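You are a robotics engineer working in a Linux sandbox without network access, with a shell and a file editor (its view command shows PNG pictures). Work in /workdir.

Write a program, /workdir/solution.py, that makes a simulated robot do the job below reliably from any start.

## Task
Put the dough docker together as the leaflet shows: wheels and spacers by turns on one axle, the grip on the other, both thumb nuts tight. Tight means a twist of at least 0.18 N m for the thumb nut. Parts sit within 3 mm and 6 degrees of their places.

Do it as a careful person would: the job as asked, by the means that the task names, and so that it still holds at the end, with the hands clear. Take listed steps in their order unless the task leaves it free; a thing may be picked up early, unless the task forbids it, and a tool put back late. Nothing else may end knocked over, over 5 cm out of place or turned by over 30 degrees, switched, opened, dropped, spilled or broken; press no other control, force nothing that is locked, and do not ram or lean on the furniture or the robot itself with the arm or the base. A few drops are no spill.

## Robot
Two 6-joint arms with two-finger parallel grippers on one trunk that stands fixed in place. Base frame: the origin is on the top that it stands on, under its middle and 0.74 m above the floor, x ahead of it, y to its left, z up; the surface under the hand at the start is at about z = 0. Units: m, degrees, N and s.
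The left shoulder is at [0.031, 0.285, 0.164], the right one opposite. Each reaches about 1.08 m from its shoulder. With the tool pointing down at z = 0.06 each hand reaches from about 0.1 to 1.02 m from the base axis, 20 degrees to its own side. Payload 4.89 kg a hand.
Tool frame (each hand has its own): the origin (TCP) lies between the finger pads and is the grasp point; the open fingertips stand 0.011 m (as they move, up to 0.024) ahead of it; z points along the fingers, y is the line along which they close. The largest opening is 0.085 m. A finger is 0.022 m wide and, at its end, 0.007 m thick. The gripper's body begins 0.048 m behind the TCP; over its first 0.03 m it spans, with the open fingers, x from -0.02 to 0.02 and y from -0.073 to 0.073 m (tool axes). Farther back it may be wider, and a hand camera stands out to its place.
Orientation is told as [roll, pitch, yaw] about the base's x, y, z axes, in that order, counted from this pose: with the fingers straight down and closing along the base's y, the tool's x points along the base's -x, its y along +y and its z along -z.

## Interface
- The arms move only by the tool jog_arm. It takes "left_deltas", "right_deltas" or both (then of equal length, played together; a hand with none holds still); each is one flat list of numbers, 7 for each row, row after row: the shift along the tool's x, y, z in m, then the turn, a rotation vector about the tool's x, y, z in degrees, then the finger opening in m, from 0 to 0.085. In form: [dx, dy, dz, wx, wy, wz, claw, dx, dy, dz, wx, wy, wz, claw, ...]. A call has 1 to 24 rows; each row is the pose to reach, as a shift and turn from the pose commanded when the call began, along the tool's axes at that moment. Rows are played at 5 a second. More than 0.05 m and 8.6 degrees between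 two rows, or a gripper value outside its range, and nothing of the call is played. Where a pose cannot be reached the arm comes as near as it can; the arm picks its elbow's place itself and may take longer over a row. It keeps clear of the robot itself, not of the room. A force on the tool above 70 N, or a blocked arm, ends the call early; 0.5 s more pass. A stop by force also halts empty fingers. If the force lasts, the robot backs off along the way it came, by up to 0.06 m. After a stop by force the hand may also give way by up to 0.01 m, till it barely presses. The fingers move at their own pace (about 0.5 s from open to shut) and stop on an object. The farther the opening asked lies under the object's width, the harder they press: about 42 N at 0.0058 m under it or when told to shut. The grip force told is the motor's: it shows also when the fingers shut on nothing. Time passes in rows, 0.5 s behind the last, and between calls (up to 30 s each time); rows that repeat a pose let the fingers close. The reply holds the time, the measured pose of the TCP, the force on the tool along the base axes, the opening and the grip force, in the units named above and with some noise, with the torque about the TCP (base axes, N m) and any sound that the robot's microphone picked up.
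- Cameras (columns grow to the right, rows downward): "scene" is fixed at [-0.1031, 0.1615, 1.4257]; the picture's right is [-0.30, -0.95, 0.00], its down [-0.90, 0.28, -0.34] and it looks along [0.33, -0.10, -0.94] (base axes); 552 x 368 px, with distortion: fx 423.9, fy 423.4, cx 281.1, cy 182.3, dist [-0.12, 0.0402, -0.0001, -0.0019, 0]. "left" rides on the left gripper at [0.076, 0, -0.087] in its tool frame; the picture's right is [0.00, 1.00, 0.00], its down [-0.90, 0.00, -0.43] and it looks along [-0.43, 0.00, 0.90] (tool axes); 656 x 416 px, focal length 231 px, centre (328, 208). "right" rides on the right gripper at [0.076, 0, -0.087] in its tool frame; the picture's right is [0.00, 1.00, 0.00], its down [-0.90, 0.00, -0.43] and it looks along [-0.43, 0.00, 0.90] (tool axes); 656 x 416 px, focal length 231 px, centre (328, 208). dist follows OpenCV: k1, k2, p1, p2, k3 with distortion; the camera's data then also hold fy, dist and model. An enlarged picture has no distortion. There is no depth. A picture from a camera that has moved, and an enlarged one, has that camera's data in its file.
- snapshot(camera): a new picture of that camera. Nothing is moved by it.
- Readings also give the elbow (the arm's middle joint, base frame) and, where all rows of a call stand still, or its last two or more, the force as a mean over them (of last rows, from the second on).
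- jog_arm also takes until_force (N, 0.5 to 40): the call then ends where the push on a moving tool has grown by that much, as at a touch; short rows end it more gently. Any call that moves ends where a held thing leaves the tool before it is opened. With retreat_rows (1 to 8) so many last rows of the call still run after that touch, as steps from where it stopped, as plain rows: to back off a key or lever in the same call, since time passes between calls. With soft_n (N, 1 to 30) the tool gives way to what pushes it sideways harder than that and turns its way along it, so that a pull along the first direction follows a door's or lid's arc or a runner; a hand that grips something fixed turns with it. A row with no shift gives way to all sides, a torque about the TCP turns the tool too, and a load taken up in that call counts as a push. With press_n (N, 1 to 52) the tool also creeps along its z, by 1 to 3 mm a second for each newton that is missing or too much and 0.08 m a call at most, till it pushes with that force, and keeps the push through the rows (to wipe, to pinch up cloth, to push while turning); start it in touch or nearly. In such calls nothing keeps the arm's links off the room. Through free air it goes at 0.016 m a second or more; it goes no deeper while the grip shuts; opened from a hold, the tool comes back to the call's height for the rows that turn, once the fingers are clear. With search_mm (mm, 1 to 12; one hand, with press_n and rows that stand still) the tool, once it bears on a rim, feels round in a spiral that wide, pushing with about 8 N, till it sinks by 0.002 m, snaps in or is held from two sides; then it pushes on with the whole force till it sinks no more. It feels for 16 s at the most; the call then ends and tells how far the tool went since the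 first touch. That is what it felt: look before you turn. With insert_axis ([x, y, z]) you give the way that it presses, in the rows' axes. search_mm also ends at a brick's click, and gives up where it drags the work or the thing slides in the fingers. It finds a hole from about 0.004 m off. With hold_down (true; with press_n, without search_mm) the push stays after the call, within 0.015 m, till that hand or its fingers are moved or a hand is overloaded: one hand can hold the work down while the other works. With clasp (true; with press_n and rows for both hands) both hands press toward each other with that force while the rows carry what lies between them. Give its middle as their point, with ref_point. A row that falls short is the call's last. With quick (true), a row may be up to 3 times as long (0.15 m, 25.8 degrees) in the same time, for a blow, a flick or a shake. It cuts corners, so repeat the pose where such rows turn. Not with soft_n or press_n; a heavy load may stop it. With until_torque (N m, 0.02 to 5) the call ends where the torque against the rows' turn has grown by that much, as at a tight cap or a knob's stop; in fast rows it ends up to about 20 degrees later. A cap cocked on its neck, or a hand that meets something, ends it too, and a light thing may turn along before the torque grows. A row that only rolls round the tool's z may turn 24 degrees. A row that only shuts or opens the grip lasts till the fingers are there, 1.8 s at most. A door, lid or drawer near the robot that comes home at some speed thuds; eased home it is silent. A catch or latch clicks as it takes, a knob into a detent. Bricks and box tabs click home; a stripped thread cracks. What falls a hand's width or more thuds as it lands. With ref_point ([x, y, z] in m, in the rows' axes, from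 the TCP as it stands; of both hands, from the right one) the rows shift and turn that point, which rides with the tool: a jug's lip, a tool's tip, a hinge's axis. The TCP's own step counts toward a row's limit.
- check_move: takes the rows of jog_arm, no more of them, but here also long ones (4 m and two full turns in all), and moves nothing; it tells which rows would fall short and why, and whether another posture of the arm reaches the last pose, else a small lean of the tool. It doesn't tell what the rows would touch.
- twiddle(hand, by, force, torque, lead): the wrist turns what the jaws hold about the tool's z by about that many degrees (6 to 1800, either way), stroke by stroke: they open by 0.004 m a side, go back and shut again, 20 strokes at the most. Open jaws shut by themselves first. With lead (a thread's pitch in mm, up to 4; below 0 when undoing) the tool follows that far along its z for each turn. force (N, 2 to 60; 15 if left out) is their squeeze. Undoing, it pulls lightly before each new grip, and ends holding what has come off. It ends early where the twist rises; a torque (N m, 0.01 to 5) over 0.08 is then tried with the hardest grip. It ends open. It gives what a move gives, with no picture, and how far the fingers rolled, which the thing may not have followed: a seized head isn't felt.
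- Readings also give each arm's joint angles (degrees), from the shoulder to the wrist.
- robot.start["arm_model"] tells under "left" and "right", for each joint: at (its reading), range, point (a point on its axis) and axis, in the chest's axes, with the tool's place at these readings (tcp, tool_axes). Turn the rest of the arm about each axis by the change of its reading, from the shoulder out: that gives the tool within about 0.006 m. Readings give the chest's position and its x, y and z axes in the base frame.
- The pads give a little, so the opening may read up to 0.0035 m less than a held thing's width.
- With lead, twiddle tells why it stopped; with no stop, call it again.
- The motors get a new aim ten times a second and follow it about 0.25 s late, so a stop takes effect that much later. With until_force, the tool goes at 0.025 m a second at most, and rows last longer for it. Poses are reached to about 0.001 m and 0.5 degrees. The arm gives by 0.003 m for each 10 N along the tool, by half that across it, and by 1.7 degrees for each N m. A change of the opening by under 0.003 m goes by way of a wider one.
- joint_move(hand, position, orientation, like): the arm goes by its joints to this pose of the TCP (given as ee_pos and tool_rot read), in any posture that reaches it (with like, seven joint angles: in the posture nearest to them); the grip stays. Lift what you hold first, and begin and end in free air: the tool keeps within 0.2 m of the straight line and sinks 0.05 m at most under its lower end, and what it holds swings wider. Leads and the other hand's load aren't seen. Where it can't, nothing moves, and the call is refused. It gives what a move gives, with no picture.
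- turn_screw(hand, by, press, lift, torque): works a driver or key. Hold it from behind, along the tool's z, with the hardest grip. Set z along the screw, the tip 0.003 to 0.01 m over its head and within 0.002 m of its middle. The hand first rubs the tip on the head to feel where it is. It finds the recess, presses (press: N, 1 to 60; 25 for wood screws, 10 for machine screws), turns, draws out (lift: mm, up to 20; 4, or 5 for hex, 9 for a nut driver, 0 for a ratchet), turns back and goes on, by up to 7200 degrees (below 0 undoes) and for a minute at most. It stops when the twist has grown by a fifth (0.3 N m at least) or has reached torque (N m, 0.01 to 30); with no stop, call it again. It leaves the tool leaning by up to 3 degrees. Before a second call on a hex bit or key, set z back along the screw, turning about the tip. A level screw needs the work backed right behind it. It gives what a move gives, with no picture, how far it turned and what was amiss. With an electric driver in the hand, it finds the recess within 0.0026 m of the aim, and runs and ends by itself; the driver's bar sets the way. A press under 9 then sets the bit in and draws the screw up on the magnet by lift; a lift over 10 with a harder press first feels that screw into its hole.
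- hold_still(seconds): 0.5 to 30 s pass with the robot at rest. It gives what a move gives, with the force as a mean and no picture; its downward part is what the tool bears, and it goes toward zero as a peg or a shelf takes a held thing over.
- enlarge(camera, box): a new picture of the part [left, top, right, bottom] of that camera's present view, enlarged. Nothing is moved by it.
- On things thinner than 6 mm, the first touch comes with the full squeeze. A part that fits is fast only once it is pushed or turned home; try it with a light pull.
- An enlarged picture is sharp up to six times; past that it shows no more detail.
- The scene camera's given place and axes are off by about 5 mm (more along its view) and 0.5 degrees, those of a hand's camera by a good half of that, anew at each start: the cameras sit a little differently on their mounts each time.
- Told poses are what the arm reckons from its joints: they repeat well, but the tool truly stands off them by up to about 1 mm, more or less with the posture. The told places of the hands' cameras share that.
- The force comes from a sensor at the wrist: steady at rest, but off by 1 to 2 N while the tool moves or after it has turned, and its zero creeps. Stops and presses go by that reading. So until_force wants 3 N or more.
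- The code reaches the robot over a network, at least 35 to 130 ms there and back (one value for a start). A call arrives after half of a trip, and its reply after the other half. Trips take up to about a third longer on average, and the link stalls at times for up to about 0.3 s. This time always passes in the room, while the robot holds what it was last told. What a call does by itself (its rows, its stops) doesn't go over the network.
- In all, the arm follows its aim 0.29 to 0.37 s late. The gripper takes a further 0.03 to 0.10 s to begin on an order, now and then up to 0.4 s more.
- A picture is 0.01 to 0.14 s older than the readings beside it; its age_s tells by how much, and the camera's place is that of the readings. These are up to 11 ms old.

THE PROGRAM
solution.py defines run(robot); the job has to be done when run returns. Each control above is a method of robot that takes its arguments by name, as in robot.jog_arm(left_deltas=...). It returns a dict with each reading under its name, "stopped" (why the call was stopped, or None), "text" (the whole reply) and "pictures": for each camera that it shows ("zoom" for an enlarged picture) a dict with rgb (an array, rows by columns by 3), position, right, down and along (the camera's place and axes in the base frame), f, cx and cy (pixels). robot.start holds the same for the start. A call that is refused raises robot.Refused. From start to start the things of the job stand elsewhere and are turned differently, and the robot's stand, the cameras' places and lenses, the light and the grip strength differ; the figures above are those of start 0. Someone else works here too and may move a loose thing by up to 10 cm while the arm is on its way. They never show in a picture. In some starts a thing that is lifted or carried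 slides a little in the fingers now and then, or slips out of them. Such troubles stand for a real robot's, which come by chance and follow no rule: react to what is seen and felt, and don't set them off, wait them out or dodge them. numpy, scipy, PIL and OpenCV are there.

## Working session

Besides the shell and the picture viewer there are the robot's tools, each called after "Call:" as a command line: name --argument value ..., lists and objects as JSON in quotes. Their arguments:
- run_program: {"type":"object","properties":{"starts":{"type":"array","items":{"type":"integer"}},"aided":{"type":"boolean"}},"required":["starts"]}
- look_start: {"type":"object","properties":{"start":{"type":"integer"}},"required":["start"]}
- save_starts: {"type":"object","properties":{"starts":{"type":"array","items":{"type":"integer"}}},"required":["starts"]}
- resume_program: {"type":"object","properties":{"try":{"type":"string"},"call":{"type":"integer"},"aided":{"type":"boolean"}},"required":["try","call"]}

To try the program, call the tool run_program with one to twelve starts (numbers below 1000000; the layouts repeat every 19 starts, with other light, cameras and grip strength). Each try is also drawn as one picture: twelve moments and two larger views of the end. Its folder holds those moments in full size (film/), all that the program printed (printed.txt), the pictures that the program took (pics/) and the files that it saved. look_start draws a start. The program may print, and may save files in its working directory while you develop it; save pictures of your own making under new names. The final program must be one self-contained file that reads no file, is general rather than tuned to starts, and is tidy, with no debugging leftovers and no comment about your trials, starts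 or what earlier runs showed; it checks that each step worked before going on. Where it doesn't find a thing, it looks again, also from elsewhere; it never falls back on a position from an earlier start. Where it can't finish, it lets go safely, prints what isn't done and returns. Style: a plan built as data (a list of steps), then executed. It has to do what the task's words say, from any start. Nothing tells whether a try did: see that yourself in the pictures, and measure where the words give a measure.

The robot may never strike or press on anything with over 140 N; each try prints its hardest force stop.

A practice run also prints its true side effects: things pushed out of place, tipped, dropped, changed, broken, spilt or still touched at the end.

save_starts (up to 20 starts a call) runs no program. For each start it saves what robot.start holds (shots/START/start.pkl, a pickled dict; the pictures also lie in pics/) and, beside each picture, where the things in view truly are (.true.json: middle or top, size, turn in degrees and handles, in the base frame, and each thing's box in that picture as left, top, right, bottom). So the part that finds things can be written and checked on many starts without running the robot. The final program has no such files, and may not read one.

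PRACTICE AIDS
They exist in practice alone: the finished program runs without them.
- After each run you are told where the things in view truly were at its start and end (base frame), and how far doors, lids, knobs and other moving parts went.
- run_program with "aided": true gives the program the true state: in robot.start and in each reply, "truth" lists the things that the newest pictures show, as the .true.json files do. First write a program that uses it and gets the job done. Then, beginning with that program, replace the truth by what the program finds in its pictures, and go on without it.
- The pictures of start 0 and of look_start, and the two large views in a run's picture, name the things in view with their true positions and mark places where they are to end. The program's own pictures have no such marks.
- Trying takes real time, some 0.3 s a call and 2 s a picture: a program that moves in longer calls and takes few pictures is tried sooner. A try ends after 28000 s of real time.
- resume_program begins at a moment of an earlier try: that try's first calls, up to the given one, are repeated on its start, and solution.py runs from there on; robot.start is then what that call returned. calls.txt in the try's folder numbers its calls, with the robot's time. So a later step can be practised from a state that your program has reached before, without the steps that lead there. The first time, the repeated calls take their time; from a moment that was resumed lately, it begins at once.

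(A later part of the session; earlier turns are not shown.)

```bash
cd /workdir && cat src/h_plan.py
```

```text
# ---------------------------------------------------------------- choosing poses and ways that are clear

FINGER_MARGIN, HAND_MARGIN, ARM_MARGIN, SELF_MARGIN = 0.0012, 0.005, 0.015, 0.02
AMPLE = 0.012  # more room than this is no better
APPROACH, DRAG = 0.045, 0.05
HOVER = STUD_TOP + 0.012  # the height of a part's underside before it is lowered
THREADED = SHOULDER - 0.012  # a part lowered to here can only slide on down its axle

# Poses of the left hand as x, y, z, yaw and lean; the right hand mirrors them.
SURVEY = [(0.40, 0.22, 0.30, 0, 0), (0.38, 0.20, 0.24, 55, 0), (0.38, 0.20, 0.24, -55, 0),
          (0.34, 0.14, 0.23, 0, -15), (0.28, 0.15, 0.27, 0, 22), (0.36, 0.32, 0.25, 0, 22)]
FURTHER = [(0.42, 0.48, 0.25, 0, 0), (0.30, 0.52, 0.25, 50, 0), (0.24, 0.24, 0.22, 30, 10), (0.22, 0.10, 0.22, -40, 10),
           (0.30, 0.04, 0.24, -90, 0), (0.40, 0.06, 0.26, -130, 0)]
PARKS = [(0.35, 0.47, 0.28, 0, 0), (0.44, 0.46, 0.30, 0, 0), (0.48, 0.42, 0.34, 0, 0), (0.40, 0.34, 0.36, 0, 0)]
WAYPOINTS = [(*place, yaw, 0) for place in ((0.3, 0.1, 0.25), (0.34, 0.26, 0.25), (0.4, 0.15, 0.32)) for yaw in (-120, 0, 100)]


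def pose_of(hand, x, y, z, yaw, lean):
    return Pose(np.array([x, y * SIDE[hand], z]), tool_down(yaw * SIDE[hand], lean))


@dataclass
class Hold:
    """How a part is taken."""
    height: float  # of the fingers on its axis
    depths: tuple  # how far their tips may pass that point
    opening: float  # on the way there
    rise: float = 12 * MM  # straight up, till it is free
    sag: float = 0.0  # how far it may slide down and still be held
    offsets: tuple = (0,)  # of the fingers along a long, flat part


HOLDS = {WHEEL: Hold(0, (6 * MM, 5 * MM, 4 * MM, 3 * MM), 72 * MM),
         SPACER: Hold(0, (8 * MM, 6 * MM, 4.5 * MM, 3 * MM), 35 * MM),
         GRIP: Hold(36 * MM, (10 * MM, 8 * MM, 6 * MM), 44 * MM, rise=32 * MM, sag=SLIDE),
         NUT: Hold(3 * MM, (6 * MM, 4.5 * MM, 3 * MM, MM), 40 * MM),
         PLATE: Hold(0, (5.5 * MM, 3.5 * MM, 1.2 * MM), 54 * MM, offsets=(0, -22 * MM, 22 * MM, -44 * MM, 44 * MM))}


def load_balls(held, sagged=True):
    """Balls in the tool's axes that fill a held part, with or without the room that it may slide down into."""
    shape = held.shape
    if shape is PLATE:
        rows = [(x, y, 0, 0.004) for x in np.linspace(-0.064, 0.064, 9) for y in (-0.016, 0.016)]
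    elif shape is GRIP:
        rows = [(0, 0, z, 0.0147) for z in np.linspace(-0.038 - sagged * SLIDE, 0.038, 6)]
    else:
        rows = [(*((shape.width - shape.height) / 2 * way), shape.height / 2) for way in SPIKES]
    return placed(held.pose, np.array(rows))


class Space:
    """The room that one arm has among solids, with the other arm at rest; slack cuts the hand's margins."""

    def __init__(self, hand, solids, other_joints, slack=0.0):
        self.hand, self.solids, self.other = hand, solids, whole_arm(OTHER[hand], other_joints)
        self.hand_margin, self.finger_margin = HAND_MARGIN - slack, FINGER_MARGIN - min(slack, MM)

    def finger_room(self, pose, openings):
        balls = placed(pose, np.vstack([finger_balls(opening) for opening in openings]))
        return gap_to_solids(balls, self.solids) - self.finger_margin

    def room(self, poses, opening, held=None, sagged=True):
        """The least clearance beyond the margins at any of the poses; below 0 if one is blocked or out of reach."""
        riding = [hand_balls(opening) + [0, 0, 0, self.hand_margin], finger_balls(opening) + [0, 0, 0, self.finger_margin]]
        riding = np.vstack(riding + ([load_balls(held, sagged)] if held else []))
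        moving, least = [], 1.0
        for pose in poses:
            q = joints_for(self.hand, pose)
            if q is None:
                return -1.0
            (near, far), hand = arm_balls(self.hand, q), placed(pose, riding)
            moving += [near[3:], far + [0, 0, 0, ARM_MARGIN], hand]
            least = min(least, gap_to_balls(np.vstack([far[-5:], hand]), near) - HAND_MARGIN,
                        gap_to_balls(np.vstack([near, far, hand]), self.other) - SELF_MARGIN)
        return min(least, gap_to_solids(np.vstack(moving), self.solids))

    def way(self, start, goal, opening, held=None, failures=0):
        """Rows from one pose to another, direct if there is room, else by way of other poses; None if there is no way.

        After two failures more poses are tried, and after three less room will do.
        """
        ends = [(end.p, self.room([end], opening, held) - MM) for end in (start, goal)]

        def clear(pose):
            wanted = [room + 0.2 * max(np.linalg.norm(pose.p - place) - 0.03, 0) for place, room in ends]
            return self.room([pose], opening, held) >= min(AMPLE * (0.7 if failures < 3 else 0.25), *wanted)

        stops = [goal, *retreats(start), *retreats(goal), *(pose_of(self.hand, *spot) for spot in WAYPOINTS)]
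        if failures > 1:
            stops += [Pose(at_height(end.p, max(end.p[2], 0.18)) + 0.07 * heading(side), end.R)
                      for end in (start, goal) for side in range(0, 360, 60)]
        stops = dict(enumerate(stop for stop in stops if joints_for(self.hand, stop) is not None and clear(stop)))
        queue = [(0, 0, 0, start, [])] if ends[1][1] > -2 * MM else []
        queue += [(hop(self.hand, start, stop) + hop(self.hand, stop, goal), k, 0, start, []) for k, stop in stops.items() if queue and k]
        heapq.heapify(queue)
        while queue:
            cost, k, _, last, path = heapq.heappop(queue)
            leg = k in stops and along_joints(self.hand, last, stops[k])
            if leg and all(clear(a.toward(b, share)) for a, b in zip([last] + leg, leg) for share in (1, 0.33, 0.67)):
                if k == 0:
                    return path + leg
                here = stops.pop(k)
                for n, stop in stops.items():
                    extra = hop(self.hand, here, stop) + hop(self.hand, stop, goal) - hop(self.hand, here, goal)
                    heapq.heappush(queue, (cost + extra + 0.3, n, k, here, path + leg + leg[-1:]))
        return None


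def retreats(pose):
    """Poses above and behind a pose of the tool."""
    behind = backed_off(pose, 0.05)
    return [behind] + [Pose(at_height(p, z), pose.R) for p in (pose.p, behind.p) for z in (0.12, 0.18, 0.26) if z > p[2] + 0.02]


def hop(hand, start, end):
    return effort(hand, joints_for(hand, start, 10), end)


def effort(hand, joints, pose):
    """About how many seconds it takes to get to a pose, or None if it is out of reach."""
    q = joints_for(hand, pose)
    if q is None:
        return None
    start = forward(hand, joints)
    folded = max(q[2] - 150, 0) / 5  # the elbow is near its end
    return max(np.linalg.norm(pose.p - start.p) / 0.2, np.abs(q - joints).max() / 40, start.gap(pose)[1] / 40) + folded


def cramp(room):
    """The cost of having little room."""
    return 6 * (1 - min(room, AMPLE) / AMPLE) ** 2


def cheapest(options, surcharge):
    """Yield options (cost, choice) by their whole cost; surcharge gives an extra cost and a result, or None."""
    waiting = []
    for cost, choice in sorted((option for option in options if option[0] is not None), key=lambda option: option[0]) + [(np.inf, None)]:
        while waiting and waiting[0][0] <= cost:
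            yield heapq.heappop(waiting)[::2]
        priced = surcharge(choice) if choice else None
        if priced:
            heapq.heappush(waiting, (cost + priced[0], id(choice), priced[1]))


def backed_off(tool, distance):
    return tool.shifted(-distance * tool.R[:, 2])


def underside(tool, held):
    """The height of the lowest point of the fingers and of what they hold."""
    return min([tool.p[2] - 0.017] + ([(placed(tool, load_balls(held)) @ [0, 0, 1, -1]).min()] if held else []))


def lookouts(space, joints, target, points, opening, held=None, unlike=()):
    """Poses above all parts from which the camera sees the points round a target, and not from the sides in unlike."""
    options = []
    for yaw, lean, distance in itertools.product(range(-180, 180, 15), (0, -25, 25, 50), (0.085, 0.13, 0.18, 0.23)):
        for x, y in ((0.076, 0), (0.076, 0.05), (0.076, -0.05), (0.0, 0), (0.13, 0)):
            R = tool_down(yaw, lean)
            pose = Pose(target - R @ [x, y, distance], R)
            sight = pose.out(CAMERA_MOUNT.p) - target
            if underside(pose, held) > STUD_TOP + 0.005 and all(angle(sight, side) > 24 for side in unlike):
                seconds = effort(space.hand, joints, pose)
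                options.append((seconds and seconds + 22 * distance + angle(sight, UP) / 12 + abs(lean) / 25, pose))

    def surcharge(pose):
        room = space.room([pose], opening, held)
        if room < AMPLE:
            return None
        camera = pose @ CAMERA_MOUNT
        local = camera.into(points)
        screens = finger_boxes(pose, opening) + arm_screens(space.hand, joints_for(space.hand, pose)) + space.solids
        screens += Thing(held.shape, pose @ held.pose).solids() if held else []
        lost = hidden(points, camera.p, screens) | np.any(np.abs(local[:, :2]) > local[:, 2:] * [1.3, 0.85], axis=1)
        return 12 * lost.mean(), pose

    return (pose for _, pose in cheapest(options, surcharge))


@dataclass
class Grasp:
    tool: Pose
    opening: float  # of the fingers on their way there
    held: Thing  # the part in the tool's axes
    lift: list  # the shifts of the tool that take it away


def finger_places(space, tool, shape, slide):
    """Places near a pose of the tool where the fingers have room round a part: cost, pose and opening, the best first."""
    hold = HOLDS[shape]
    places = [(500 * (hold.depths[0] - depth) + 150 * abs(aside) + 200 * (hold.opening - opening), depth, aside, opening)
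              for depth in hold.depths for aside in {0, slide, -slide} for opening in (hold.opening, shape.width + 8 * MM)]
    for cost, depth, aside, opening in sorted(places):
        pose = Pose(tool.out([aside, 0, depth - fingertip(shape.width)]), tool.R)
        if space.finger_room(pose, (shape.width, opening)) >= 0:
            yield cost, pose, opening


def best_lift(space, tool, held):
    """The clearest way out with a part, or None: straight up at first, then up, back or away from the arm's foot."""
    outward, best, most = unit(at_height(tool.p - ARM_BASE[space.hand], 0)), None, -1
    for way in (UP, -tool.R[:, 2], unit(outward + UP), unit(outward + 0.3 * UP)):
        lift = [HOLDS[held.shape].rise * UP + distance * way for distance in (0, 0.015, 0.04, 0.07)]
        rooms = [space.room([tool.shifted(shift) for shift in part], held.shape.width, held, False) for part in (lift[:2], lift[2:])]
        if min(rooms) >= 0 and rooms[1] > most + 2 * MM:
            best, most = lift, rooms[1]
        if most > 2 * AMPLE:
            break
    return best


def grasps(space, joints, thing, bonus):
    """Ways to take a part, the cheapest first; bonus prices a grasp for what follows, or rules it out."""
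    shape, options = thing.shape, []
    for part, lean in itertools.product(ways_up(thing), range(-180, 180, 15) if shape is NUT else range(-90, 91, 15)):
        by_one_spike = shape is WHEEL and abs(lean) > 15  # a leaning pad is too short for two
        spins = (0, 180) if shape is PLATE else np.arange(0, 360, shape.period or 15) + (0 if by_one_spike else 15)
        for spin, offset in itertools.product(spins, HOLDS[shape].offsets):
            tool = part @ Pose(np.array([offset, 0, HOLDS[shape].height]), tool_down(spin, lean))
            seconds = effort(space.hand, joints, tool) if angle(tool.R[:, 2], -UP) < 62 else None
            slide = 6 * MM if by_one_spike or shape in (SPACER, NUT) else 0
            options.append((seconds and 0.4 * seconds + abs(lean) / 7 + (lean < 0) + 300 * abs(offset), (part, tool, slide)))

    def surcharge(choice):
        part, tool, slide = choice
        if space.room([backed_off(tool, 0.03)], shape.width) < -0.01:
            return None
        for cost, pose, opening in itertools.islice(finger_places(space, tool, shape, slide), 2):
            own = gap_to_solids(placed(pose, hand_balls(shape.width)), thing.solids())
            if min(own, space.room([backed_off(pose, back) for back in np.linspace(0, APPROACH, 5)], opening)) >= 0:
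                held = Thing(shape, pose.inverse() @ part)
                grasp = Grasp(pose, opening, held, best_lift(space, pose, held))
                extra = grasp.lift and bonus(grasp)
                if extra is not None:
                    return cost + extra + cramp(2 * space.room([backed_off(pose, 0.006).shifted(0.006 * UP)], opening)), grasp
        return None

    return cheapest(options, surcharge)


def drags(space, joints, thing):
    """Ways to drag a part with the shut fingers on its top to where it can be taken: the pose of the tool and its shift."""
    def part_room(shift):
        return gap_to_solids(load_balls(Thing(thing.shape, thing.pose.shifted(shift)), False), space.solids)

    def touches(shift):
        for offset, yaw, lean in itertools.product(HOLDS[thing.shape].offsets, range(0, 360, 30), (0, -20, 20, 40)):
            point = thing.pose.out([offset, 0, 0]) + (rest_height(thing.shape, thing.axis) + abs(lean) * 0.2 * MM) * UP
            tool = backed_off(Pose(point, tool_down(yaw, lean)), fingertip(SHUT))
            seconds = effort(space.hand, joints, tool)
            yield seconds and 0.4 * seconds + abs(lean) / 7, (tool, shift)

    def surcharge(choice):
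        tool, shift = choice
        poses = [backed_off(tool.shifted(share * shift), back) for share in (0, 0.5, 1) for back in (MM, APPROACH / 2, APPROACH)]
        room = space.room(poses, SHUT)
        return (cramp(3 * room), choice) if room >= 0 else None

    options = []
    for shift in DRAG * np.array(SPIKES):
        if min(part_room(share * shift) for share in (0.2, 0.4, 0.7, 1)) > min(part_room(0 * shift), 0) - MM:
            cost, _ = next(grasps(space, joints, Thing(thing.shape, thing.pose.shifted(shift)), lambda grasp: 0), (30, None))
            options += [(extra and extra + cost, choice) for extra, choice in touches(shift)]
    return (choice for _, choice in cheapest(options, surcharge))


def rest_height(shape, axis):
    """How high the middle of a part is over the ground that it lies on."""
    return shape.height / 2 * abs(axis[2]) + shape.width / 2 * np.hypot(*axis[:2])


def ways_up(thing):
    """The poses of a part with z at an end that may go on top; a round part gets its y level."""
    pose = thing.pose
    if not thing.shape.period and angle(thing.axis, UP) % 180 > 1:
        level = unit(np.cross(UP, thing.axis))
        pose = Pose(pose.p, np.column_stack([np.cross(level, thing.axis), level, thing.axis]))
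    if thing.shape is NUT:
        return [pose]
    return [end for end in (pose, pose @ Pose(np.zeros(3), turn([1, 0, 0], 180))) if end.R[2, 2] > -0.3]


def tool_for(held, place, bottom):
    """The pose of the tool that has the held part upright over a place, its underside at a height."""
    return Pose(at_height(place.p, bottom + held.shape.height / 2), place.R) @ held.pose.inverse()


def tool_over(held, place):
    """The pose of the tool from which the held part is lowered on a place."""
    return tool_for(held, place, HOVER + HOLDS[held.shape].sag)


def settings(space, joints, held, place, seat):
    """Ways to lower a held part on its place: the cost, the place turned to suit, and how low its underside can be taken."""
    shape = held.shape
    turned = [Pose(place.p, turn(UP, spin) @ place.R) for spin in ((0,) if shape is PLATE else range(0, 360, 15))]
    options = [(effort(space.hand, joints, tool_over(held, place)), place) for place in turned]
    opening = shape.width + 0.01

    def surcharge(place):
        lowest = HOVER
        for bottom in np.linspace(STUD_TOP, seat, 2 + int((STUD_TOP - seat) / 0.005)):
            tool = tool_for(held, place, bottom)
            if space.room([tool, backed_off(tool, APPROACH / 2), backed_off(tool, APPROACH)], opening) < 0:
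                break
            lowest = bottom
        room = space.room([tool_over(held, place), tool_for(held, place, HOVER)], shape.width)
        if lowest > max(seat + MM, THREADED) or room < 0:
            return None
        return cramp(room) + 30 * (lowest - seat), (place, lowest)

    return cheapest(options, surcharge)


def longest_roll(space, point):
    """The first and the last yaw of the longest clear turn of the upright tool at a point, in the sense that tightens."""
    best, run = [], []
    for yaw in range(360, -360, -8):
        pose = Pose(point, tool_down(yaw))
        run = run + [yaw] if space.room([pose, backed_off(pose, APPROACH)], HOLDS[NUT].opening) >= 0 else []
        best = max(best, run, key=len)
    return (best[0], best[-1]) if best else (0, 0)


@dataclass
class Teamwork:
    """One hand turns a nut between two yaws, while the other holds a part on the other axle from the side."""
    hand: str
    first_yaw: float
    last_yaw: float
    hold: Pose


def teamworks(spaces, joints, point, post, shape):
    """Ways to turn a nut with the tool at a point while the frame is held at a part on a post, the cheapest first."""
    options = []
    for hand, yaw, lean, height in itertools.product(HANDS, range(0, 360, 10), (-75, -60, -45, 45, 60, 75), (0.042, 0.071, 0.1)):
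        hold = backed_off(Pose(at_height(post, height), tool_down(yaw, lean)), fingertip(shape.width) - 10 * MM)
        seconds = effort(OTHER[hand], joints[OTHER[hand]], hold)
        askew = angle(at_height(hold.R[:, 2], 0), at_height(point - post, 0))
        options.append((seconds and 0.3 * seconds + (askew / 45) ** 2 + 20 * height + (lean < 0), (hand, hold)))

    def surcharge(choice):
        hand, hold = choice
        space = spaces[OTHER[hand]]
        room = space.room([backed_off(hold, back) for back in np.linspace(0, APPROACH, 4)], HOLDS[shape].opening)
        if room < 0 or space.finger_room(hold, [shape.width + 5 * MM]) < 0:
            return None
        first_yaw, last_yaw = longest_roll(Space(hand, spaces[hand].solids, joints_for(OTHER[hand], hold)), point)
        sweep = first_yaw - last_yaw
        return (cramp(3 * room) + 2000 / sweep - 2000 / 360, Teamwork(hand, first_yaw, last_yaw, hold)) if sweep >= 64 else None

    return (team for _, team in cheapest(options, surcharge))


def free_spots(solids, shape):
    """A few points near the middle where a part can lie on flat, free ground."""
    patch = np.vstack([np.zeros(3), *(share * (shape.size + 0.022) * np.array(SPIKES) for share in (0.5, 1))])
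    spots = []
    for spot in sorted(grid(0.02, 0.12, 0.2, 0) + [0.3, 0, 0], key=lambda spot: np.hypot(spot[0] - 0.3, spot[1])):
        for ground in (0, BOARD_TOP):
            gaps = np.min([solid.distance(at_height(spot, ground + 0.004) + patch) for solid in solids], axis=0)
            if np.all(np.abs(gaps - 0.004) < MM) and gap_to_solids(np.array([[*spot[:2], 0.12, 0.08]]), solids) > 0:
                spots.append(at_height(spot, ground))
    return spots[:9:3]


def layings(space, joints, grasp, spots):
    """Poses of the tool that lay the held part down on one of the spots, as nearly upright as may be."""
    shape, options = grasp.held.shape, []
    for spot, yaw, pivot in itertools.product(spots, range(0, 360, 30), range(-120, 121, 30)):
        R = turn(UP, yaw) @ grasp.tool.R @ turn([0, 1, 0], pivot)
        tilt, rest = angle(R @ grasp.held.axis, UP), rest_height(shape, R @ grasp.held.axis)
        tool = Pose(spot + (rest + 2 * MM) * UP - R @ grasp.held.pose.p, R)
        if angle(R[:, 2], -UP) < 62 and (pivot == 0 or shape is not PLATE) and (tilt < 100 or shape is not NUT):
            seconds = effort(space.hand, joints, tool)
            options.append((seconds and 0.4 * seconds + (tilt if shape is NUT else min(tilt, 180 - tilt)) / 10, tool))

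    def surcharge(tool):
        for fall in (0, 3 * MM):
            pose = tool.shifted(fall * UP)
            if space.room([pose, backed_off(pose, APPROACH), pose.shifted(0.05 * UP)], shape.width + 0.01) >= 0:
                return 500 * fall, pose
        return None

    return cheapest(options, surcharge)
```

```bash
cd /workdir && ls runs/038_start169 runs/038_start169/film | head -40; cat lg.py; cat t39.py; cat mk.sh; cat src/x_dev.py
```

```text
runs/038_start169:
calls.txt
film
film.png
pics
printed.txt
solution.py

runs/038_start169/film:
00_0s.png
01_54s.png
02_92s.png
03_119s.png
04_159s.png
05_198s.png
06_275s.png
07_347s.png
08_431s.png
09_533s.png
10_737s.png
11_821s.png
from dv import *
def picture(run):
    calls=[int(l.split()[0]) for l in open(run+'/calls.txt') if 'snapshot' in l or 'enlarge' in l]
    files=sorted((f for f in glob.glob(run+'/pics/*.png') if '/000_' not in f),key=lambda f:int(f.split('/')[-1].split('_')[0]))
    table=dict(zip(calls[::-1],files[::-1]))
    def get(call): return cv2.imread(table[call])[:,:,::-1].copy()
    get.table=table
    return get
def entries(run): return pickle.load(open(run+'/dev.pkl','rb'))['log']
def opened(run,e):
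    pics=picture(run); o={k:(unplain(v,pics) if isinstance(v,tuple) else v) for k,v in e.items()}
    if e['kind']=='docker': o['thing'].shape=assembled(o['fitted'])
    return o
def rawview(run,call,like):
    pic=json.load(open(glob.glob(f'{run}/pics/{call:03d}_*.json')[0])); return pic
def tile(v,things,solids,text,w=490):
    im=draw(v,things,solids,scale=w/v.rgb.shape[1],text=text); return cv2.resize(im,(w,int(w*416/656)))
if __name__=='__main__':
    ims=[]
    for a in sys.argv[1:]:
        run,calls=a.split(':'); run=glob.glob('runs/'+run.replace('_','_start'))[0]; L=entries(run)
        for c in eval('['+calls+']'):
            E=[e for e in L if e['call']==c]
            if not E: im=cv2.resize(picture(run)(c)[:,:,::-1],(490,310),interpolation=cv2.INTER_AREA); cv2.putText(im,f'{run[-2:]} {c} raw',(3,14),0,.45,(0,255,255)); ims.append(im)
            for e in E:
                o=opened(run,e); v=o['views'][-1]
                ims.append(tile(v,[o['thing']],o['solids'],f"{run[-2:]} {c} {e['kind']} n{len(v.outline(o['thing'],o['solids'])[0])} m{match(o['thing'],[v],o['solids']):.2f}"))
    sheet(ims,3)
def view_at(run,call,like):
    f=picture(run).table[call]; pic=json.load(open(f[:-3]+'json')); pic['rgb']=cv2.imread(f)[:,:,::-1].copy()
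    j0=json.load(open(picture(run).table[like.call][:-3]+'json')); off=like.tool.p-(Pose(np.array(j0['position']),cam_axes(j0))@CAMERA_MOUNT.inverse()).p
    return View(pic,(Pose(np.array(pic['position']),cam_axes(pic))@CAMERA_MOUNT.inverse()).shifted(off),like.mount,like.opening)
class FakeArms:
    def __init__(s,poses): s.p=dict(poses); s.claw={h:WIDE for h in HANDS}; s.moves=[]
    def joints(s,h): return joints_for(h,s.p[h],10)
    def pose(s,h): return s.p[h]
    def reaches(s,h,poses): return True
    def follow(s,h,path): s.p[h]=path[-1]; s.moves.append((h,path))
def job_at(run,k,poses={}):
    st=pickle.load(open(run+'/dev.pkl','rb'))['states'][k]; job=Job.__new__(Job); job.plan=plan=build_plan(); s=job.scene=Scene([])
    s.furniture,s.boards,s.loose,s.fitted=(unplain(st[k]) for k in ('furniture','boards','loose','fitted'))
    s.fitted={plan[k]:v for k,v in s.fitted.items()}; s.docker=Thing(assembled(s.fitted.values()),unplain(st['docker']))
    job.arms=FakeArms({h:poses.get(h) or pose_of(h,*PARKS[0]) for h in HANDS}); job.held=dict.fromkeys(HANDS); job.tried=[]; job.chosen=[]; job.slack=0; job.attempt=0; job.failures=dict.fromkeys(HANDS,0)
    return job
def tool_at(run,call):
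    pic=json.load(open(picture(run).table[call][:-3]+'json')); return Pose(np.array(pic['position']),cam_axes(pic))@CAMERA_MOUNT.inverse()
from lg import *
job=job_at('runs/031_start135',9)
nut=min(job.scene.loose,key=lambda t:abs(t.pose.p[1]-0.005)); top=nut.pose.p+0.01*UP
t0=time.time(); job.go_and_face('left',top,top+nut.shape.size*np.array(SPIKES)); print(time.time()-t0, len(job.arms.moves), job.arms.pose('left').p)
t0=time.time(); job.park('left'); print(time.time()-t0, len(job.arms.moves), job.arms.pose('left').p)
run='runs/031_start150'
job=job_at(run,11)
t=tool_at(run,504); hold=backed_off(t,-APPROACH)
p=backed_off(hold,2*APPROACH); p=p.shifted(max(HOVER-underside(p,None),0)*UP)
job.arms.p['left']=p
t0=time.time(); job.park('left'); print(time.time()-t0, len(job.arms.moves), job.arms.pose('left').p)
sp=job.space('left')
for h,path in job.arms.moves: print(np.array([sp.room([a],WIDE)*1000 for a in path]).round())
#!/bin/bash
# mk.sh [final] | mk.sh dev [RUNDIR DONE] [STEPS]
cd /workdir
if [ "$1" = final ]; then cat src/[a-w]_*.py > solution.py; else
cat src/[a-x]_*.py > solution.py
if [ -n "$2" ] && [ "$2" != - ]; then python3 - "$2" "$3" >> solution.py <<'P'
import sys,pickle,zlib,base64
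st=pickle.load(open(sys.argv[1]+'/dev.pkl','rb'))['states'][int(sys.argv[2])]
print('RESUME =',repr(base64.b64encode(zlib.compress(pickle.dumps(st))).decode())); print('resume at call',st['call'],file=sys.stderr)
P
fi
[ -n "$4" ] && echo "STEPS = $4" >> solution.py
fi
python3 -c "import ast;ast.parse(open('solution.py').read())" && wc -l solution.py


# ======== development only
import pickle, time, traceback, base64, zlib, sys
np.set_printoptions(suppress=True, linewidth=200, precision=1)
DEV = dict(calls=0, log=[], states={}, robot=None, truth=[], clock=0.0)
SHAPES = dict(wheel=WHEEL, spacer=SPACER, nut=NUT, grip=GRIP, plate=PLATE, frame=FRAME, board=BOARD, peg=PEG_BOARD)
TRUE_NAMES = {'wheel': 'spiked wheel', 'spacer': 'spacer', 'nut': 'thumb nut', 'grip': 'wooden grip', 'side plate': 'side plate', 'frame': 'docker frame', 'docker': 'docker frame'}
import builtins
def say(*a):
    with open('log.txt', 'a') as f: builtins.print(f"[{DEV['calls']} {DEV['clock']:.0f}s]", *a, file=f)
def told(*a):
    say('>>>', *a)
    if sys.exc_info()[0] and not issubclass(sys.exc_info()[0], Setback): builtins.print(traceback.format_exc())
    if not str(a[0]).startswith('done'): builtins.print(DEV['calls'], *a)
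class Counted:
    def __init__(s, r): s.r = r; s.start = r.start; s.Refused = r.Refused
    def __getattr__(s, k):
        f = getattr(s.r, k)
        def g(**kw):
            DEV['calls'] += 1
            out = f(**kw); DEV['clock'] = out.get('clock', DEV['clock'])
            if out.get('truth'): DEV['truth'] = out['truth']
            for key in out:
                if 'sound' in key or 'hear' in key or 'microph' in key: say('SOUND', key, out[key])
            if k == 'check_move' and any('fall short' in key and val for key, val in out.items()): say('CHECK', out['text'][:600])
            if out.get('stopped') and 'until_force' not in kw and 'until_torque' not in kw: say('STOP', out['stopped'][:150])
            return out
        return g
def plain(x):
    if isinstance(x, Pose): return ('Pose', x.p, x.R)
    if isinstance(x, Thing): return ('Thing', plain(x.shape), plain(x.pose))
    if isinstance(x, Shape): return ('Shape', next((k for k, v in SHAPES.items() if v is x), 'docker'))
    if isinstance(x, Box): return ('Box', plain(x.pose), x.low, x.high)
    if isinstance(x, Cylinder): return ('Cylinder', plain(x.pose), x.radius, x.low, x.high)
    if isinstance(x, View): return ('View', getattr(x, 'call', None), x.focus, x.centre, plain(x.tool), plain(x.mount), x.opening, plain(x.screens))
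    if isinstance(x, (list, tuple)): return ('list', [plain(v) for v in x])
    if isinstance(x, dict): return ('dict', [(plain(k), plain(v)) for k, v in x.items()])
    return ('raw', x)
def unplain(x, pics=None):
    k = x[0]; u = lambda v: unplain(v, pics)
    if k == 'Pose': return Pose(x[1], x[2])
    if k == 'Thing': return Thing(u(x[1]), u(x[2]))
    if k == 'Shape': return SHAPES.get(x[1], FRAME)
    if k == 'Box': return Box(u(x[1]), x[2], x[3])
    if k == 'Cylinder': return Cylinder(u(x[1]), *x[2:])
    if k == 'View':
        v = View(dict(rgb=pics(x[1]), f=x[2], cx=x[3][0] + .5, cy=x[3][1] + .5), u(x[4]), u(x[5]), x[6]); v.screens = u(x[7]); v.call = x[1]; return v
    if k == 'list': return [u(v) for v in x[1]]
    if k == 'dict': return {(tuple(u(a)) if a[0] == 'list' else u(a)): u(b) for a, b in x[1]}
    return x[1]
def off_truth(thing):
    T = [t for t in DEV['truth'] if t['name'] == TRUE_NAMES.get(thing.shape.name)]
    if not T: return ''
    p = thing.pose.p + (0.0625 * UP if thing.shape.stands else 0)
    t = min(T, key=lambda t: np.linalg.norm(p - t['centre']))
    return f"err {(p - t['centre']) * 1000} ttilt {t['tilt']}"
def tell(thing): return f"{thing.shape.name} {thing.pose.p * 1000} tilt {angle(thing.axis, UP):.0f} yaw {bearing(thing.pose.R[:, 0]):.1f}"
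def record(kind, **kw):
    job = DEV.get('job')
    DEV['log'].append(dict(kind=kind, call=DEV['calls'], truth=DEV['truth'], fitted=plain(list(job.scene.fitted.values()) if job and job.scene else []), **{k: plain(v) for k, v in kw.items()}))
def hook(owner, name, after):
    f = owner[name] if isinstance(owner, dict) else getattr(owner, name)
    def g(*a, **k):
        out = f(*a, **k); after(out, *a, **k); return out
    if isinstance(owner, dict): owner[name] = g
    else: setattr(owner, name, g)
def h_view(v, *a, **k):
    v.call = DEV['calls']
def h_stock(sure, scene, views, wanted):
    record('stock', views=views, things=[*scene.boards, *([scene.docker] if scene.docker else []), *scene.loose], furniture=scene.furniture)
    say('stock', sure, ' '.join(f"{t.shape.name[:2]}({t.pose.p[0]*1000:.0f},{t.pose.p[1]*1000:.0f},{t.pose.p[2]*1000:.0f})" for t in [scene.docker, *scene.loose] if t))
def h_inspect(views, job, hand, part):
    solids = job.scene.solids(part); record('inspect', views=views, thing=part, solids=solids)
    say('inspect', hand, tell(part), f'm {match(part, views, solids):.2f}', off_truth(part))
def h_docker(ok, scene, views, covers=(), ends=()):
    d = scene.docker; solids = scene.solids(d) + list(covers); record('docker', views=views, thing=d, solids=solids)
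    say('docker', len(views), d.pose.p * 1000, f'yaw {bearing(d.pose.R[:, 0]):.1f} n {len(views[-1].outline(d, solids)[0])} m {match(d, views[-1:], solids):.2f}', off_truth(d))
def h_hand(out, held, view):
    record('hand', views=[view.at_hand()], thing=out[0], before=held, solids=[])
    say('in hand', 'shift', (out[0].pose.p - held.pose.p) * 1000, 'turn', Rot.from_matrix(out[0].pose.R @ held.pose.R.T).as_rotvec(degrees=True), f'm {out[1]:.2f}')
def h_axle(out, part, views, solids):
    record('axle', views=views, thing=out[0], before=part, solids=solids)
    say('on axle', (out[0].pose.p - part.pose.p) * 1000, f'tilt {angle(out[0].axis, UP):.1f} m {out[1]:.2f}')
def h_take(hand, job, step):
    say('took', hand, f'lean {angle(job.held[hand].axis, -UP):.0f} from vertical {angle(job.taken.tool.R[:, 2], -UP):.0f} opening {job.arms.opening(hand)*1000:.1f} grip {job.arms.read(hand, "grasp_force")}')
def h_feel(touch, arms, hand, goal, *a):
    job = DEV['job']; held = job.held[hand]
    if held:
        P = arms.pose(hand) @ held.pose
        say(f'felt down to {(P.p[2] - held.shape.height / 2)*1000:.1f} short', (arms.pose(hand).p - goal.p) * 1000, 'F', arms.read(hand, 'ft_force'), 'touch' if touch else '')
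    elif touch: say('felt something', (arms.pose(hand).p - goal.p) * 1000, 'F', arms.read(hand, 'ft_force'))
def h_search(_, arms, hand):
    held = DEV['job'].held[hand]; P = arms.pose(hand) @ held.pose
    say(f'SEARCH to {(P.p[2] - held.shape.height / 2)*1000:.1f}', P.p * 1000, 'F', arms.read(hand, 'ft_force'), {k: v for k, v in arms.readings.items() if not k.startswith(('left_', 'right_', 'chest', 'text', 'pictures', 'truth'))})
def h_team(team, job, step, brace):
    h = OTHER[team.hand]; say('team', team.hand, team.first_yaw, team.last_yaw, 'hold', team.hold.p * 1000, f'v {angle(team.hold.R[:, 2], -UP):.0f} open {job.arms.opening(h)*1000:.1f} F', job.arms.read(h, 'ft_force'))
def snapshot_state(job):
    s = job.scene
    return dict(furniture=plain(s.furniture), boards=plain(s.boards), loose=plain(s.loose), docker=plain(s.docker.pose), fitted=plain({job.plan.index(k): v for k, v in s.fitted.items()}), mount=plain(job.arms.mount), claw=dict(job.arms.claw))
RESUME, STALE, FORCE_DRAG = None, False, False
def install():
    globals()['print'] = told
    hook(Arms, 'view', h_view); hook(Scene, 'take_stock', h_stock); hook(Job, 'inspect', h_inspect); hook(Scene, 'track', h_docker)
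    hook(globals(), 'locate_in_hand', h_hand); hook(globals(), 'locate_on_axle', h_axle); hook(Job, 'take', h_take); hook(Arms, 'feel', h_feel); hook(Arms, 'search', h_search); hook(Job, 'hold_frame', h_team)
    def h_init(_, job, robot, plan):
        DEV['job'] = job
        if RESUME:
            st = pickle.loads(zlib.decompress(base64.b64decode(RESUME))); s = job.scene = Scene([]); DEV['calls'] += st['call']
            s.furniture, s.boards, s.loose, s.fitted = (unplain(st[k]) for k in ('furniture', 'boards', 'loose', 'fitted'))
            s.fitted = {plan[k]: v for k, v in s.fitted.items()}; s.docker = Thing(assembled(s.fitted.values()), unplain(st['docker']))
            job.arms.mount = unplain(st['mount']); job.arms.claw = st['claw']; job.stale = STALE
            job.arms.robot.start = dict(pictures={h: dict(rgb=np.zeros((416, 656, 3)), f=st['focus'][h]) for h in HANDS})
        DEV['done'] = DEV['first'] = st['done'] if RESUME else 0
    hook(Job, '__init__', h_init)
    def h_step(ok, job, step):
        if ok:
            DEV['done'] += 1
            DEV['states'][DEV['done']] = dict(snapshot_state(job), call=DEV['calls'], done=DEV['done'], focus={h: job.arms.robot.start['pictures'][h]['f'] for h in HANDS})
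    hook(globals(), 'carry_out', h_step)
    inner = carry_out
    def limited(job, step):
        k = job.plan.index(step)
        if k < DEV['first']: return True
        if STEPS and k >= DEV['first'] + STEPS: raise SystemExit
        return inner(job, step)
    globals()['carry_out'] = limited
    def h_roll(stop, arms, hand, degrees, **k):
        if True:
            P = arms.pose(hand); say(f"roll {degrees:.0f}", 'other F', arms.read(OTHER[hand], 'ft_force'), P.p * 1000, f'yaw {bearing(-P.R[:, 0]):.1f} F', arms.read(hand, 'ft_force'), 'T', (arms.read(hand, 'ft_torque') * 100).round(), f'open {arms.opening(hand)*1000:.1f}', 'STOP' if stop else '',
              [(t['name'][:2], t['centre'], t['yaw']) for t in DEV['truth'] if t['name'] == 'docker frame' or (t['name'] == 'thumb nut' and np.linalg.norm(P.p - t['centre']) < .04)] or '')
    hook(Arms, 'roll', h_roll)
    def h_wring(ok, job, hand, sweep, zero):
        say('WRUNG', ok, f'{job.arms.twist(hand) - zero:.2f}')
    hook(Job, 'wring', h_wring)
    def h_wipe(_, arms, hand, shift):
        DEV['dragged'] = True; say('WIPE', shift * 1000, arms.pose(hand).p * 1000, 'F', arms.read(hand, 'ft_force'), arms.readings['text'][:300])
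    hook(Arms, 'wipe', h_wipe)
    job_grasps = Job.grasps
    Job.grasps = lambda *a: iter(()) if FORCE_DRAG and not DEV.get('dragged') else job_grasps(*a)
STEPS = None
final_run = run
def run(robot):
    install(); t = time.time()
    try: final_run(Counted(robot))
    except SystemExit: pass
    except Exception: told(traceback.format_exc())
    told(f'end after {DEV.get("done")} steps; sim {DEV["clock"]:.0f} cpu {time.process_time():.0f} real {time.time() - t:.0f} mem {__import__("resource").getrusage(0).ru_maxrss // 1024}')
    pickle.dump(dict(log=DEV['log'], states=DEV['states']), open('dev.pkl', 'wb'))
```

```bash
cd /workdir && cat src/a_kin.py; sed -n 1,158p src/b_solids.py
```

```text
"""Put the dough docker together as its leaflet shows.

The plan, at the end of this file, is a list of steps: wheels and spacers by turns on one axle, the grip on the other,
the side plate over both, and the two thumb nuts. Things are found by fitting models of their edges to pictures from
the hands' cameras, and all moves are checked for clearance against what has been found. A part is measured again in
the fingers, lowered by feel and then looked at on its axle. A nut is turned by one hand, while the other holds the
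frame, till the wrist feels the twist. A step that has not worked is tried again, after a new survey if need be.
"""
import copy
import heapq
import itertools
from contextlib import suppress
from dataclasses import dataclass, field, replace
from functools import cache, cached_property

import cv2
import numpy as np
from scipy import fft, ndimage
from scipy.optimize import least_squares
from scipy.spatial.distance import cdist
from scipy.spatial.transform import Rotation as Rot

MM = 0.001
HANDS = ("left", "right")
OTHER = {"left": "right", "right": "left"}
SIDE = {"left": 1.0, "right": -1.0}
UP = np.array([0.0, 0.0, 1.0])
DOWN = np.diag([-1.0, 1.0, -1.0])  # the tool's axes with the fingers straight down


class Setback(Exception):
    """A step did not go as planned; it may be tried again."""


# ---------------------------------------------------------------- geometry

def unit(v):
    return v / np.maximum(np.linalg.norm(v, axis=-1, keepdims=True), 1e-12)


def turn(axis, degrees):
    return Rot.from_rotvec(np.asarray(axis) * np.radians(degrees)).as_matrix()


def heading(degrees):
    return np.array([np.cos(np.radians(degrees)), np.sin(np.radians(degrees)), 0.0])


def bearing(v):
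    return float(np.degrees(np.arctan2(v[1], v[0])))


def angle(a, b):
    return float(np.degrees(np.arccos(np.clip(unit(a) @ unit(b), -1, 1))))


def wrap(degrees, period=360.0):
    return (degrees + period / 2) % period - period / 2


def swing(a, b):
    """The smallest rotation that takes direction a to direction b."""
    return turn(unit(np.cross(a, b)), angle(a, b))


def at_height(p, z):
    return np.array([p[0], p[1], z])


def tool_down(yaw, lean=0.0):
    """Fingers down, the camera behind them as seen along yaw; lean > 0 lifts the camera."""
    return turn(UP, yaw) @ turn([0, 1, 0], lean) @ DOWN


@dataclass
class Pose:
    p: np.ndarray
    R: np.ndarray

    def __matmul__(self, other):
        return Pose(self.p + self.R @ other.p, self.R @ other.R)

    def inverse(self):
        return Pose(-self.R.T @ self.p, self.R.T)

    def out(self, points):
        return self.p + np.asarray(points) @ self.R.T

    def into(self, points):
        return (np.asarray(points) - self.p) @ self.R

    def shifted(self, by):
        return Pose(self.p + by, self.R)

    def toward(self, other, share):
        spin = Rot.from_matrix(self.R.T @ other.R).as_rotvec()
        return Pose(self.p + share * (other.p - self.p), self.R @ Rot.from_rotvec(share * spin).as_matrix())

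    def gap(self, other):
        """Distance and angle to another pose."""
        return np.linalg.norm(other.p - self.p), np.degrees(Rot.from_matrix(self.R.T @ other.R).magnitude())


# ---------------------------------------------------------------- the arms

ARM_BASE = {hand: np.array([0.06, 0.42 * SIDE[hand], 0.164]) for hand in HANDS}
UPPER_ARM, FOREARM, WRIST_SIDE, WRIST_LINK, WRIST_TO_TCP = 0.425, 0.392, 0.134, 0.1, 0.242
JOINT_LOW = np.array([-165, -90, 12, -60, 20, -168])
JOINT_HIGH = np.array([165, 105, 158.5, 268, 160, 168])
CAMERA_MOUNT = Pose(np.array([0.0762, 0, -0.087]), Rot.from_euler("zxy", [90, 0, -25.46], degrees=True).as_matrix())


def arm_plane(hand, base_angle):
    """The directions ahead and inward of an arm at this angle of its first joint."""
    return heading(-SIDE[hand] * base_angle), heading(-SIDE[hand] * (base_angle + 90))


def arm_points(hand, q):
    """Elbow, wrist joints and the tool's pose for six joint angles."""
    ahead, inward = arm_plane(hand, q[0])
    slope = np.radians([q[1], q[1] + q[2], q[1] + q[2] + 90 - q[3]])
    upper, fore, link = np.outer(np.sin(slope), ahead) + np.outer(np.cos(slope), UP)
    elbow = ARM_BASE[hand] + UPPER_ARM * upper
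    wrist = elbow + FOREARM * fore
    centre = wrist + WRIST_SIDE * inward + WRIST_LINK * link
    bend, roll = np.radians(q[4]), np.radians(q[5])
    z = np.cos(bend) * inward + np.sin(bend) * SIDE[hand] * np.cross(link, inward)
    x = -np.cos(roll) * link + np.sin(roll) * SIDE[hand] * np.cross(z, link)
    return elbow, wrist, centre, Pose(centre + WRIST_TO_TCP * z, np.column_stack([x, np.cross(z, x), z]))


def forward(hand, q):
    return arm_points(hand, q)[3]


def joints_for(hand, pose, slack=0.0):
    """Joint angles for a pose of the tool (elbow up), or None where it is out of range."""
    x, z = pose.R[:, 0], pose.R[:, 2]
    centre = pose.p - WRIST_TO_TCP * z - ARM_BASE[hand]
    radius = np.hypot(*centre[:2])
    if radius < WRIST_SIDE + 0.015:
        return None
    base_angle = wrap(-SIDE[hand] * bearing(centre) - np.degrees(np.arcsin(WRIST_SIDE / radius)))
    ahead, inward = arm_plane(hand, base_angle)
    link = SIDE[hand] * unit(np.cross(inward, z))
    wrist = centre - WRIST_LINK * link
    u, v = wrist @ ahead, wrist[2]
    cosine = (u * u + v * v - UPPER_ARM ** 2 - FOREARM ** 2) / (2 * UPPER_ARM * FOREARM)
    if abs(cosine) > 1:
        return None
    elbow = np.arccos(cosine)
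    shoulder = np.arctan2(u, v) - np.arctan2(FOREARM * np.sin(elbow), UPPER_ARM + FOREARM * np.cos(elbow))
    pitch = shoulder + elbow + np.arctan2(link[2], link @ ahead)
    roll = np.arctan2(SIDE[hand] * x @ np.cross(z, link), -x @ link)
    q = np.r_[base_angle, np.degrees([shoulder, elbow, pitch, np.arccos(z @ inward), roll])]
    return q if np.all(q >= JOINT_LOW - slack) and np.all(q <= JOINT_HIGH + slack) else None


# ---------------------------------------------------------------- solids, for clearance and for what hides what

SKIN = 0.0007  # a solid hides nothing that lies less deep in it than this


def slab(start, step, low, high):
    """The stretch of the rays start + t * step, 0 < t < 1, that lies between two bounds."""
    step = np.where(np.abs(step) < 1e-9, 1e-9, step)
    a, b = (low - start) / step, (high - start) / step
    return np.maximum(np.minimum(a, b), 0), np.minimum(np.maximum(a, b), 1)


def outside(excess):
    """Signed distance from the amounts by which a point exceeds a solid's bounds."""
    return np.linalg.norm(np.maximum(excess, 0), axis=-1) + np.minimum(excess.max(axis=-1), 0)


@dataclass
class Box:
    pose: Pose
    low: tuple
    high: tuple

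    @cached_property
    def ball(self):
        return self.pose.out(np.add(self.low, self.high) / 2), np.linalg.norm(np.subtract(self.high, self.low)) / 2

    def distance(self, points):
        local = self.pose.into(points)
        return outside(np.maximum(self.low - local, local - self.high))

    def hides(self, points, eye):
        start = self.pose.into(points)
        enter, leave = slab(start, self.pose.into(eye) - start, np.add(self.low, SKIN), np.subtract(self.high, SKIN))
        return enter.max(axis=-1) < leave.min(axis=-1)


@dataclass
class Cylinder:
    pose: Pose
    radius: float
    low: float
    high: float

    @cached_property
    def ball(self):
        return self.pose.out((self.low + self.high) / 2 * UP), np.hypot(self.radius, (self.high - self.low) / 2)

    def distance(self, points):
        local = self.pose.into(points)
        along = np.maximum(self.low - local[..., 2], local[..., 2] - self.high)
        return outside(np.stack([np.hypot(local[..., 0], local[..., 1]) - self.radius, along], axis=-1))

    def hides(self, points, eye):
        start = self.pose.into(points)
        step = self.pose.into(eye) - start
        enter, leave = slab(start[..., 2], step[..., 2], self.low + SKIN, self.high - SKIN)
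        start, step = start[..., :2], step[..., :2]
        nearest = np.clip(-(start * step).sum(-1) / np.maximum((step * step).sum(-1), 1e-12), enter, leave)
        return (enter < leave) & (np.linalg.norm(start + nearest[..., None] * step, axis=-1) < self.radius - SKIN)


def upright(p, yaw=0.0):
    return Pose(np.array(p, float), turn(UP, yaw))


ORIGIN = upright([0, 0, 0])
TABLE = Box(ORIGIN, (-2, -2, -0.1), (2, 2, 0))
CAMERA_POST = [
    Cylinder(ORIGIN, 0.053, 0, 0.06),
    Box(ORIGIN, (-0.13, -0.028, 0.06), (0.071, 0.028, 0.107)),
    Cylinder(Pose(np.array([-0.005, 0, 0.1]), turn([0, 1, 0], -8)), 0.03, 0, 1.0),
]


def fingertip(opening):
    """How far the fingertips stand ahead of the TCP; they move on an arc."""
    link = 0.057
    return 0.024 - link * (1 - np.sqrt(1 - (opening / 2 / link - 0.1) ** 2))


def finger_boxes(tool, opening):
    """The gripper as its own camera sees it, with a small margin."""
    inner, tip = opening / 2 - 0.0015, fingertip(opening) + 0.0015
    boxes = [Box(tool, (-0.021, -0.075, -0.11), (0.021, 0.075, -0.051))]
    for x, y0, y1, z0, z1 in ((0.0125, inner, inner + 0.01, tip - 0.04, tip),
                              (0.0125, inner + 0.005, inner + 0.018, tip - 0.04, tip - 0.003),
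                              (0.02, inner, 0.075, -0.06, tip - 0.036),
                              (0.02, min(inner, 0.008), 0.075, -0.06, -0.03)):
        boxes += [Box(tool, (-x, y0, z0), (x, y1, z1)), Box(tool, (-x, -y1, z0), (x, -y0, z1))]
    return boxes


@cache
def finger_balls(opening):
    """Balls (x, y, z, radius) in the tool's axes that fill the two finger ends."""
    inner, tip = opening / 2, fingertip(opening)
    rows = [(x, inner + y, tip - z, 0.0035) for x in (-0.0075, 0, 0.0075)
            for y, z in ((0.0035, 0.0035), (0.0105, 0.009), (0.0035, 0.014), (0.011, 0.02), (0.0035, 0.028))]
    rows += [(x, inner + y, tip - 0.001, 0.001) for x in (-0.01, 0.01) for y in (0.001, 0.006)]
    return np.array([(x, s * y, z, r) for x, y, z, r in rows for s in (-1, 1)])


@cache
def hand_balls(opening):
    """Balls in the tool's axes that fill the hand behind the finger ends, with its camera."""
    inner, tip = opening / 2, fingertip(opening)
    pairs = [(0, inner + 0.014, tip - 0.046, 0.016), (0, inner / 2 + 0.037, -0.047, 0.016),
             (0, 0.051, -0.072, 0.019), (0, 0.02, -0.069, 0.022), (0, 0.025, -0.097, 0.022),
             (0.082, 0.008, -0.102, 0.022)]
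    singles = [(0, 0, -0.125, 0.04), (-0.038, 0, -0.095, 0.02), (-0.038, 0, -0.115, 0.02), (0.052, 0, -0.118, 0.014),
               (0, 0, -0.165, 0.045), (0, 0, -0.21, 0.045), (0, 0, -0.258, 0.046)]
    return np.array([(x, s * y, z, r) for x, y, z, r in pairs for s in (-1, 1)] + singles)


def placed(pose, balls):
    return np.column_stack([pose.out(balls[:, :3]), balls[:, 3]])


def arm_balls(hand, q):
    """Balls that fill the arm: its foot with the upper arm, and the links from the elbow to the wrist."""
    elbow, wrist, centre, _ = arm_points(hand, q)
    base, (ahead, inward) = ARM_BASE[hand], arm_plane(hand, q[0])

    def row(a, b, count, radius):
        return np.column_stack([np.linspace(a, b, count), np.full(count, radius)])

    bend, cap = wrist + WRIST_SIDE * inward, base + 0.187 * inward - 0.036 * UP
    near = [row(at_height(base, 0.03), base, 3, 0.07), row(base + 0.07 * inward, base + 0.14 * inward, 2, 0.07),
            row(base + 0.138 * inward, elbow + 0.138 * inward, 9, 0.054),
            row(cap - 0.025 * ahead, cap + 0.025 * ahead, 3, 0.03)]
    far = [row(elbow, elbow + 0.14 * inward, 3, 0.068), row(elbow, wrist, 9, 0.046),
           row(wrist - 0.01 * inward, bend, 4, 0.048), row(bend - 0.15 * (centre - bend), centre, 3, 0.048)]
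    return np.vstack(near), np.vstack(far)


def arm_screens(hand, q):
    """The foot, the shoulder and the upper arm, which may stand between a camera and the table."""
    base, inward, elbow = ARM_BASE[hand], arm_plane(hand, q[0])[1], arm_points(hand, q)[0]
    return [Cylinder(upright(at_height(base, 0)), 0.072, 0, 0.23), Cylinder(Pose(base, swing(UP, inward)), 0.07, 0, 0.215),
            Cylinder(Pose(base + 0.138 * inward, swing(UP, unit(elbow - base))), 0.054, 0, UPPER_ARM)]


def whole_arm(hand, q):
    return np.vstack([*arm_balls(hand, q), placed(forward(hand, q), np.vstack([hand_balls(0.085), finger_balls(0.085)]))])


def gap_to_solids(balls, solids, most=0.03):
    """The least distance between balls and solids, up to most."""
    centres, radii = (np.array(column) for column in zip(*(solid.ball for solid in solids)))
    near = cdist(centres, balls[:, :3]) - radii[:, None] - balls[:, 3] < most
    return min([most] + [(solids[k].distance(balls[near[k], :3]) - balls[near[k], 3]).min() for k in np.flatnonzero(near.any(axis=1))])


def gap_to_balls(a, b):
    return (cdist(a[:, :3], b[:, :3]) - a[:, None, 3] - b[None, :, 3]).min()
```

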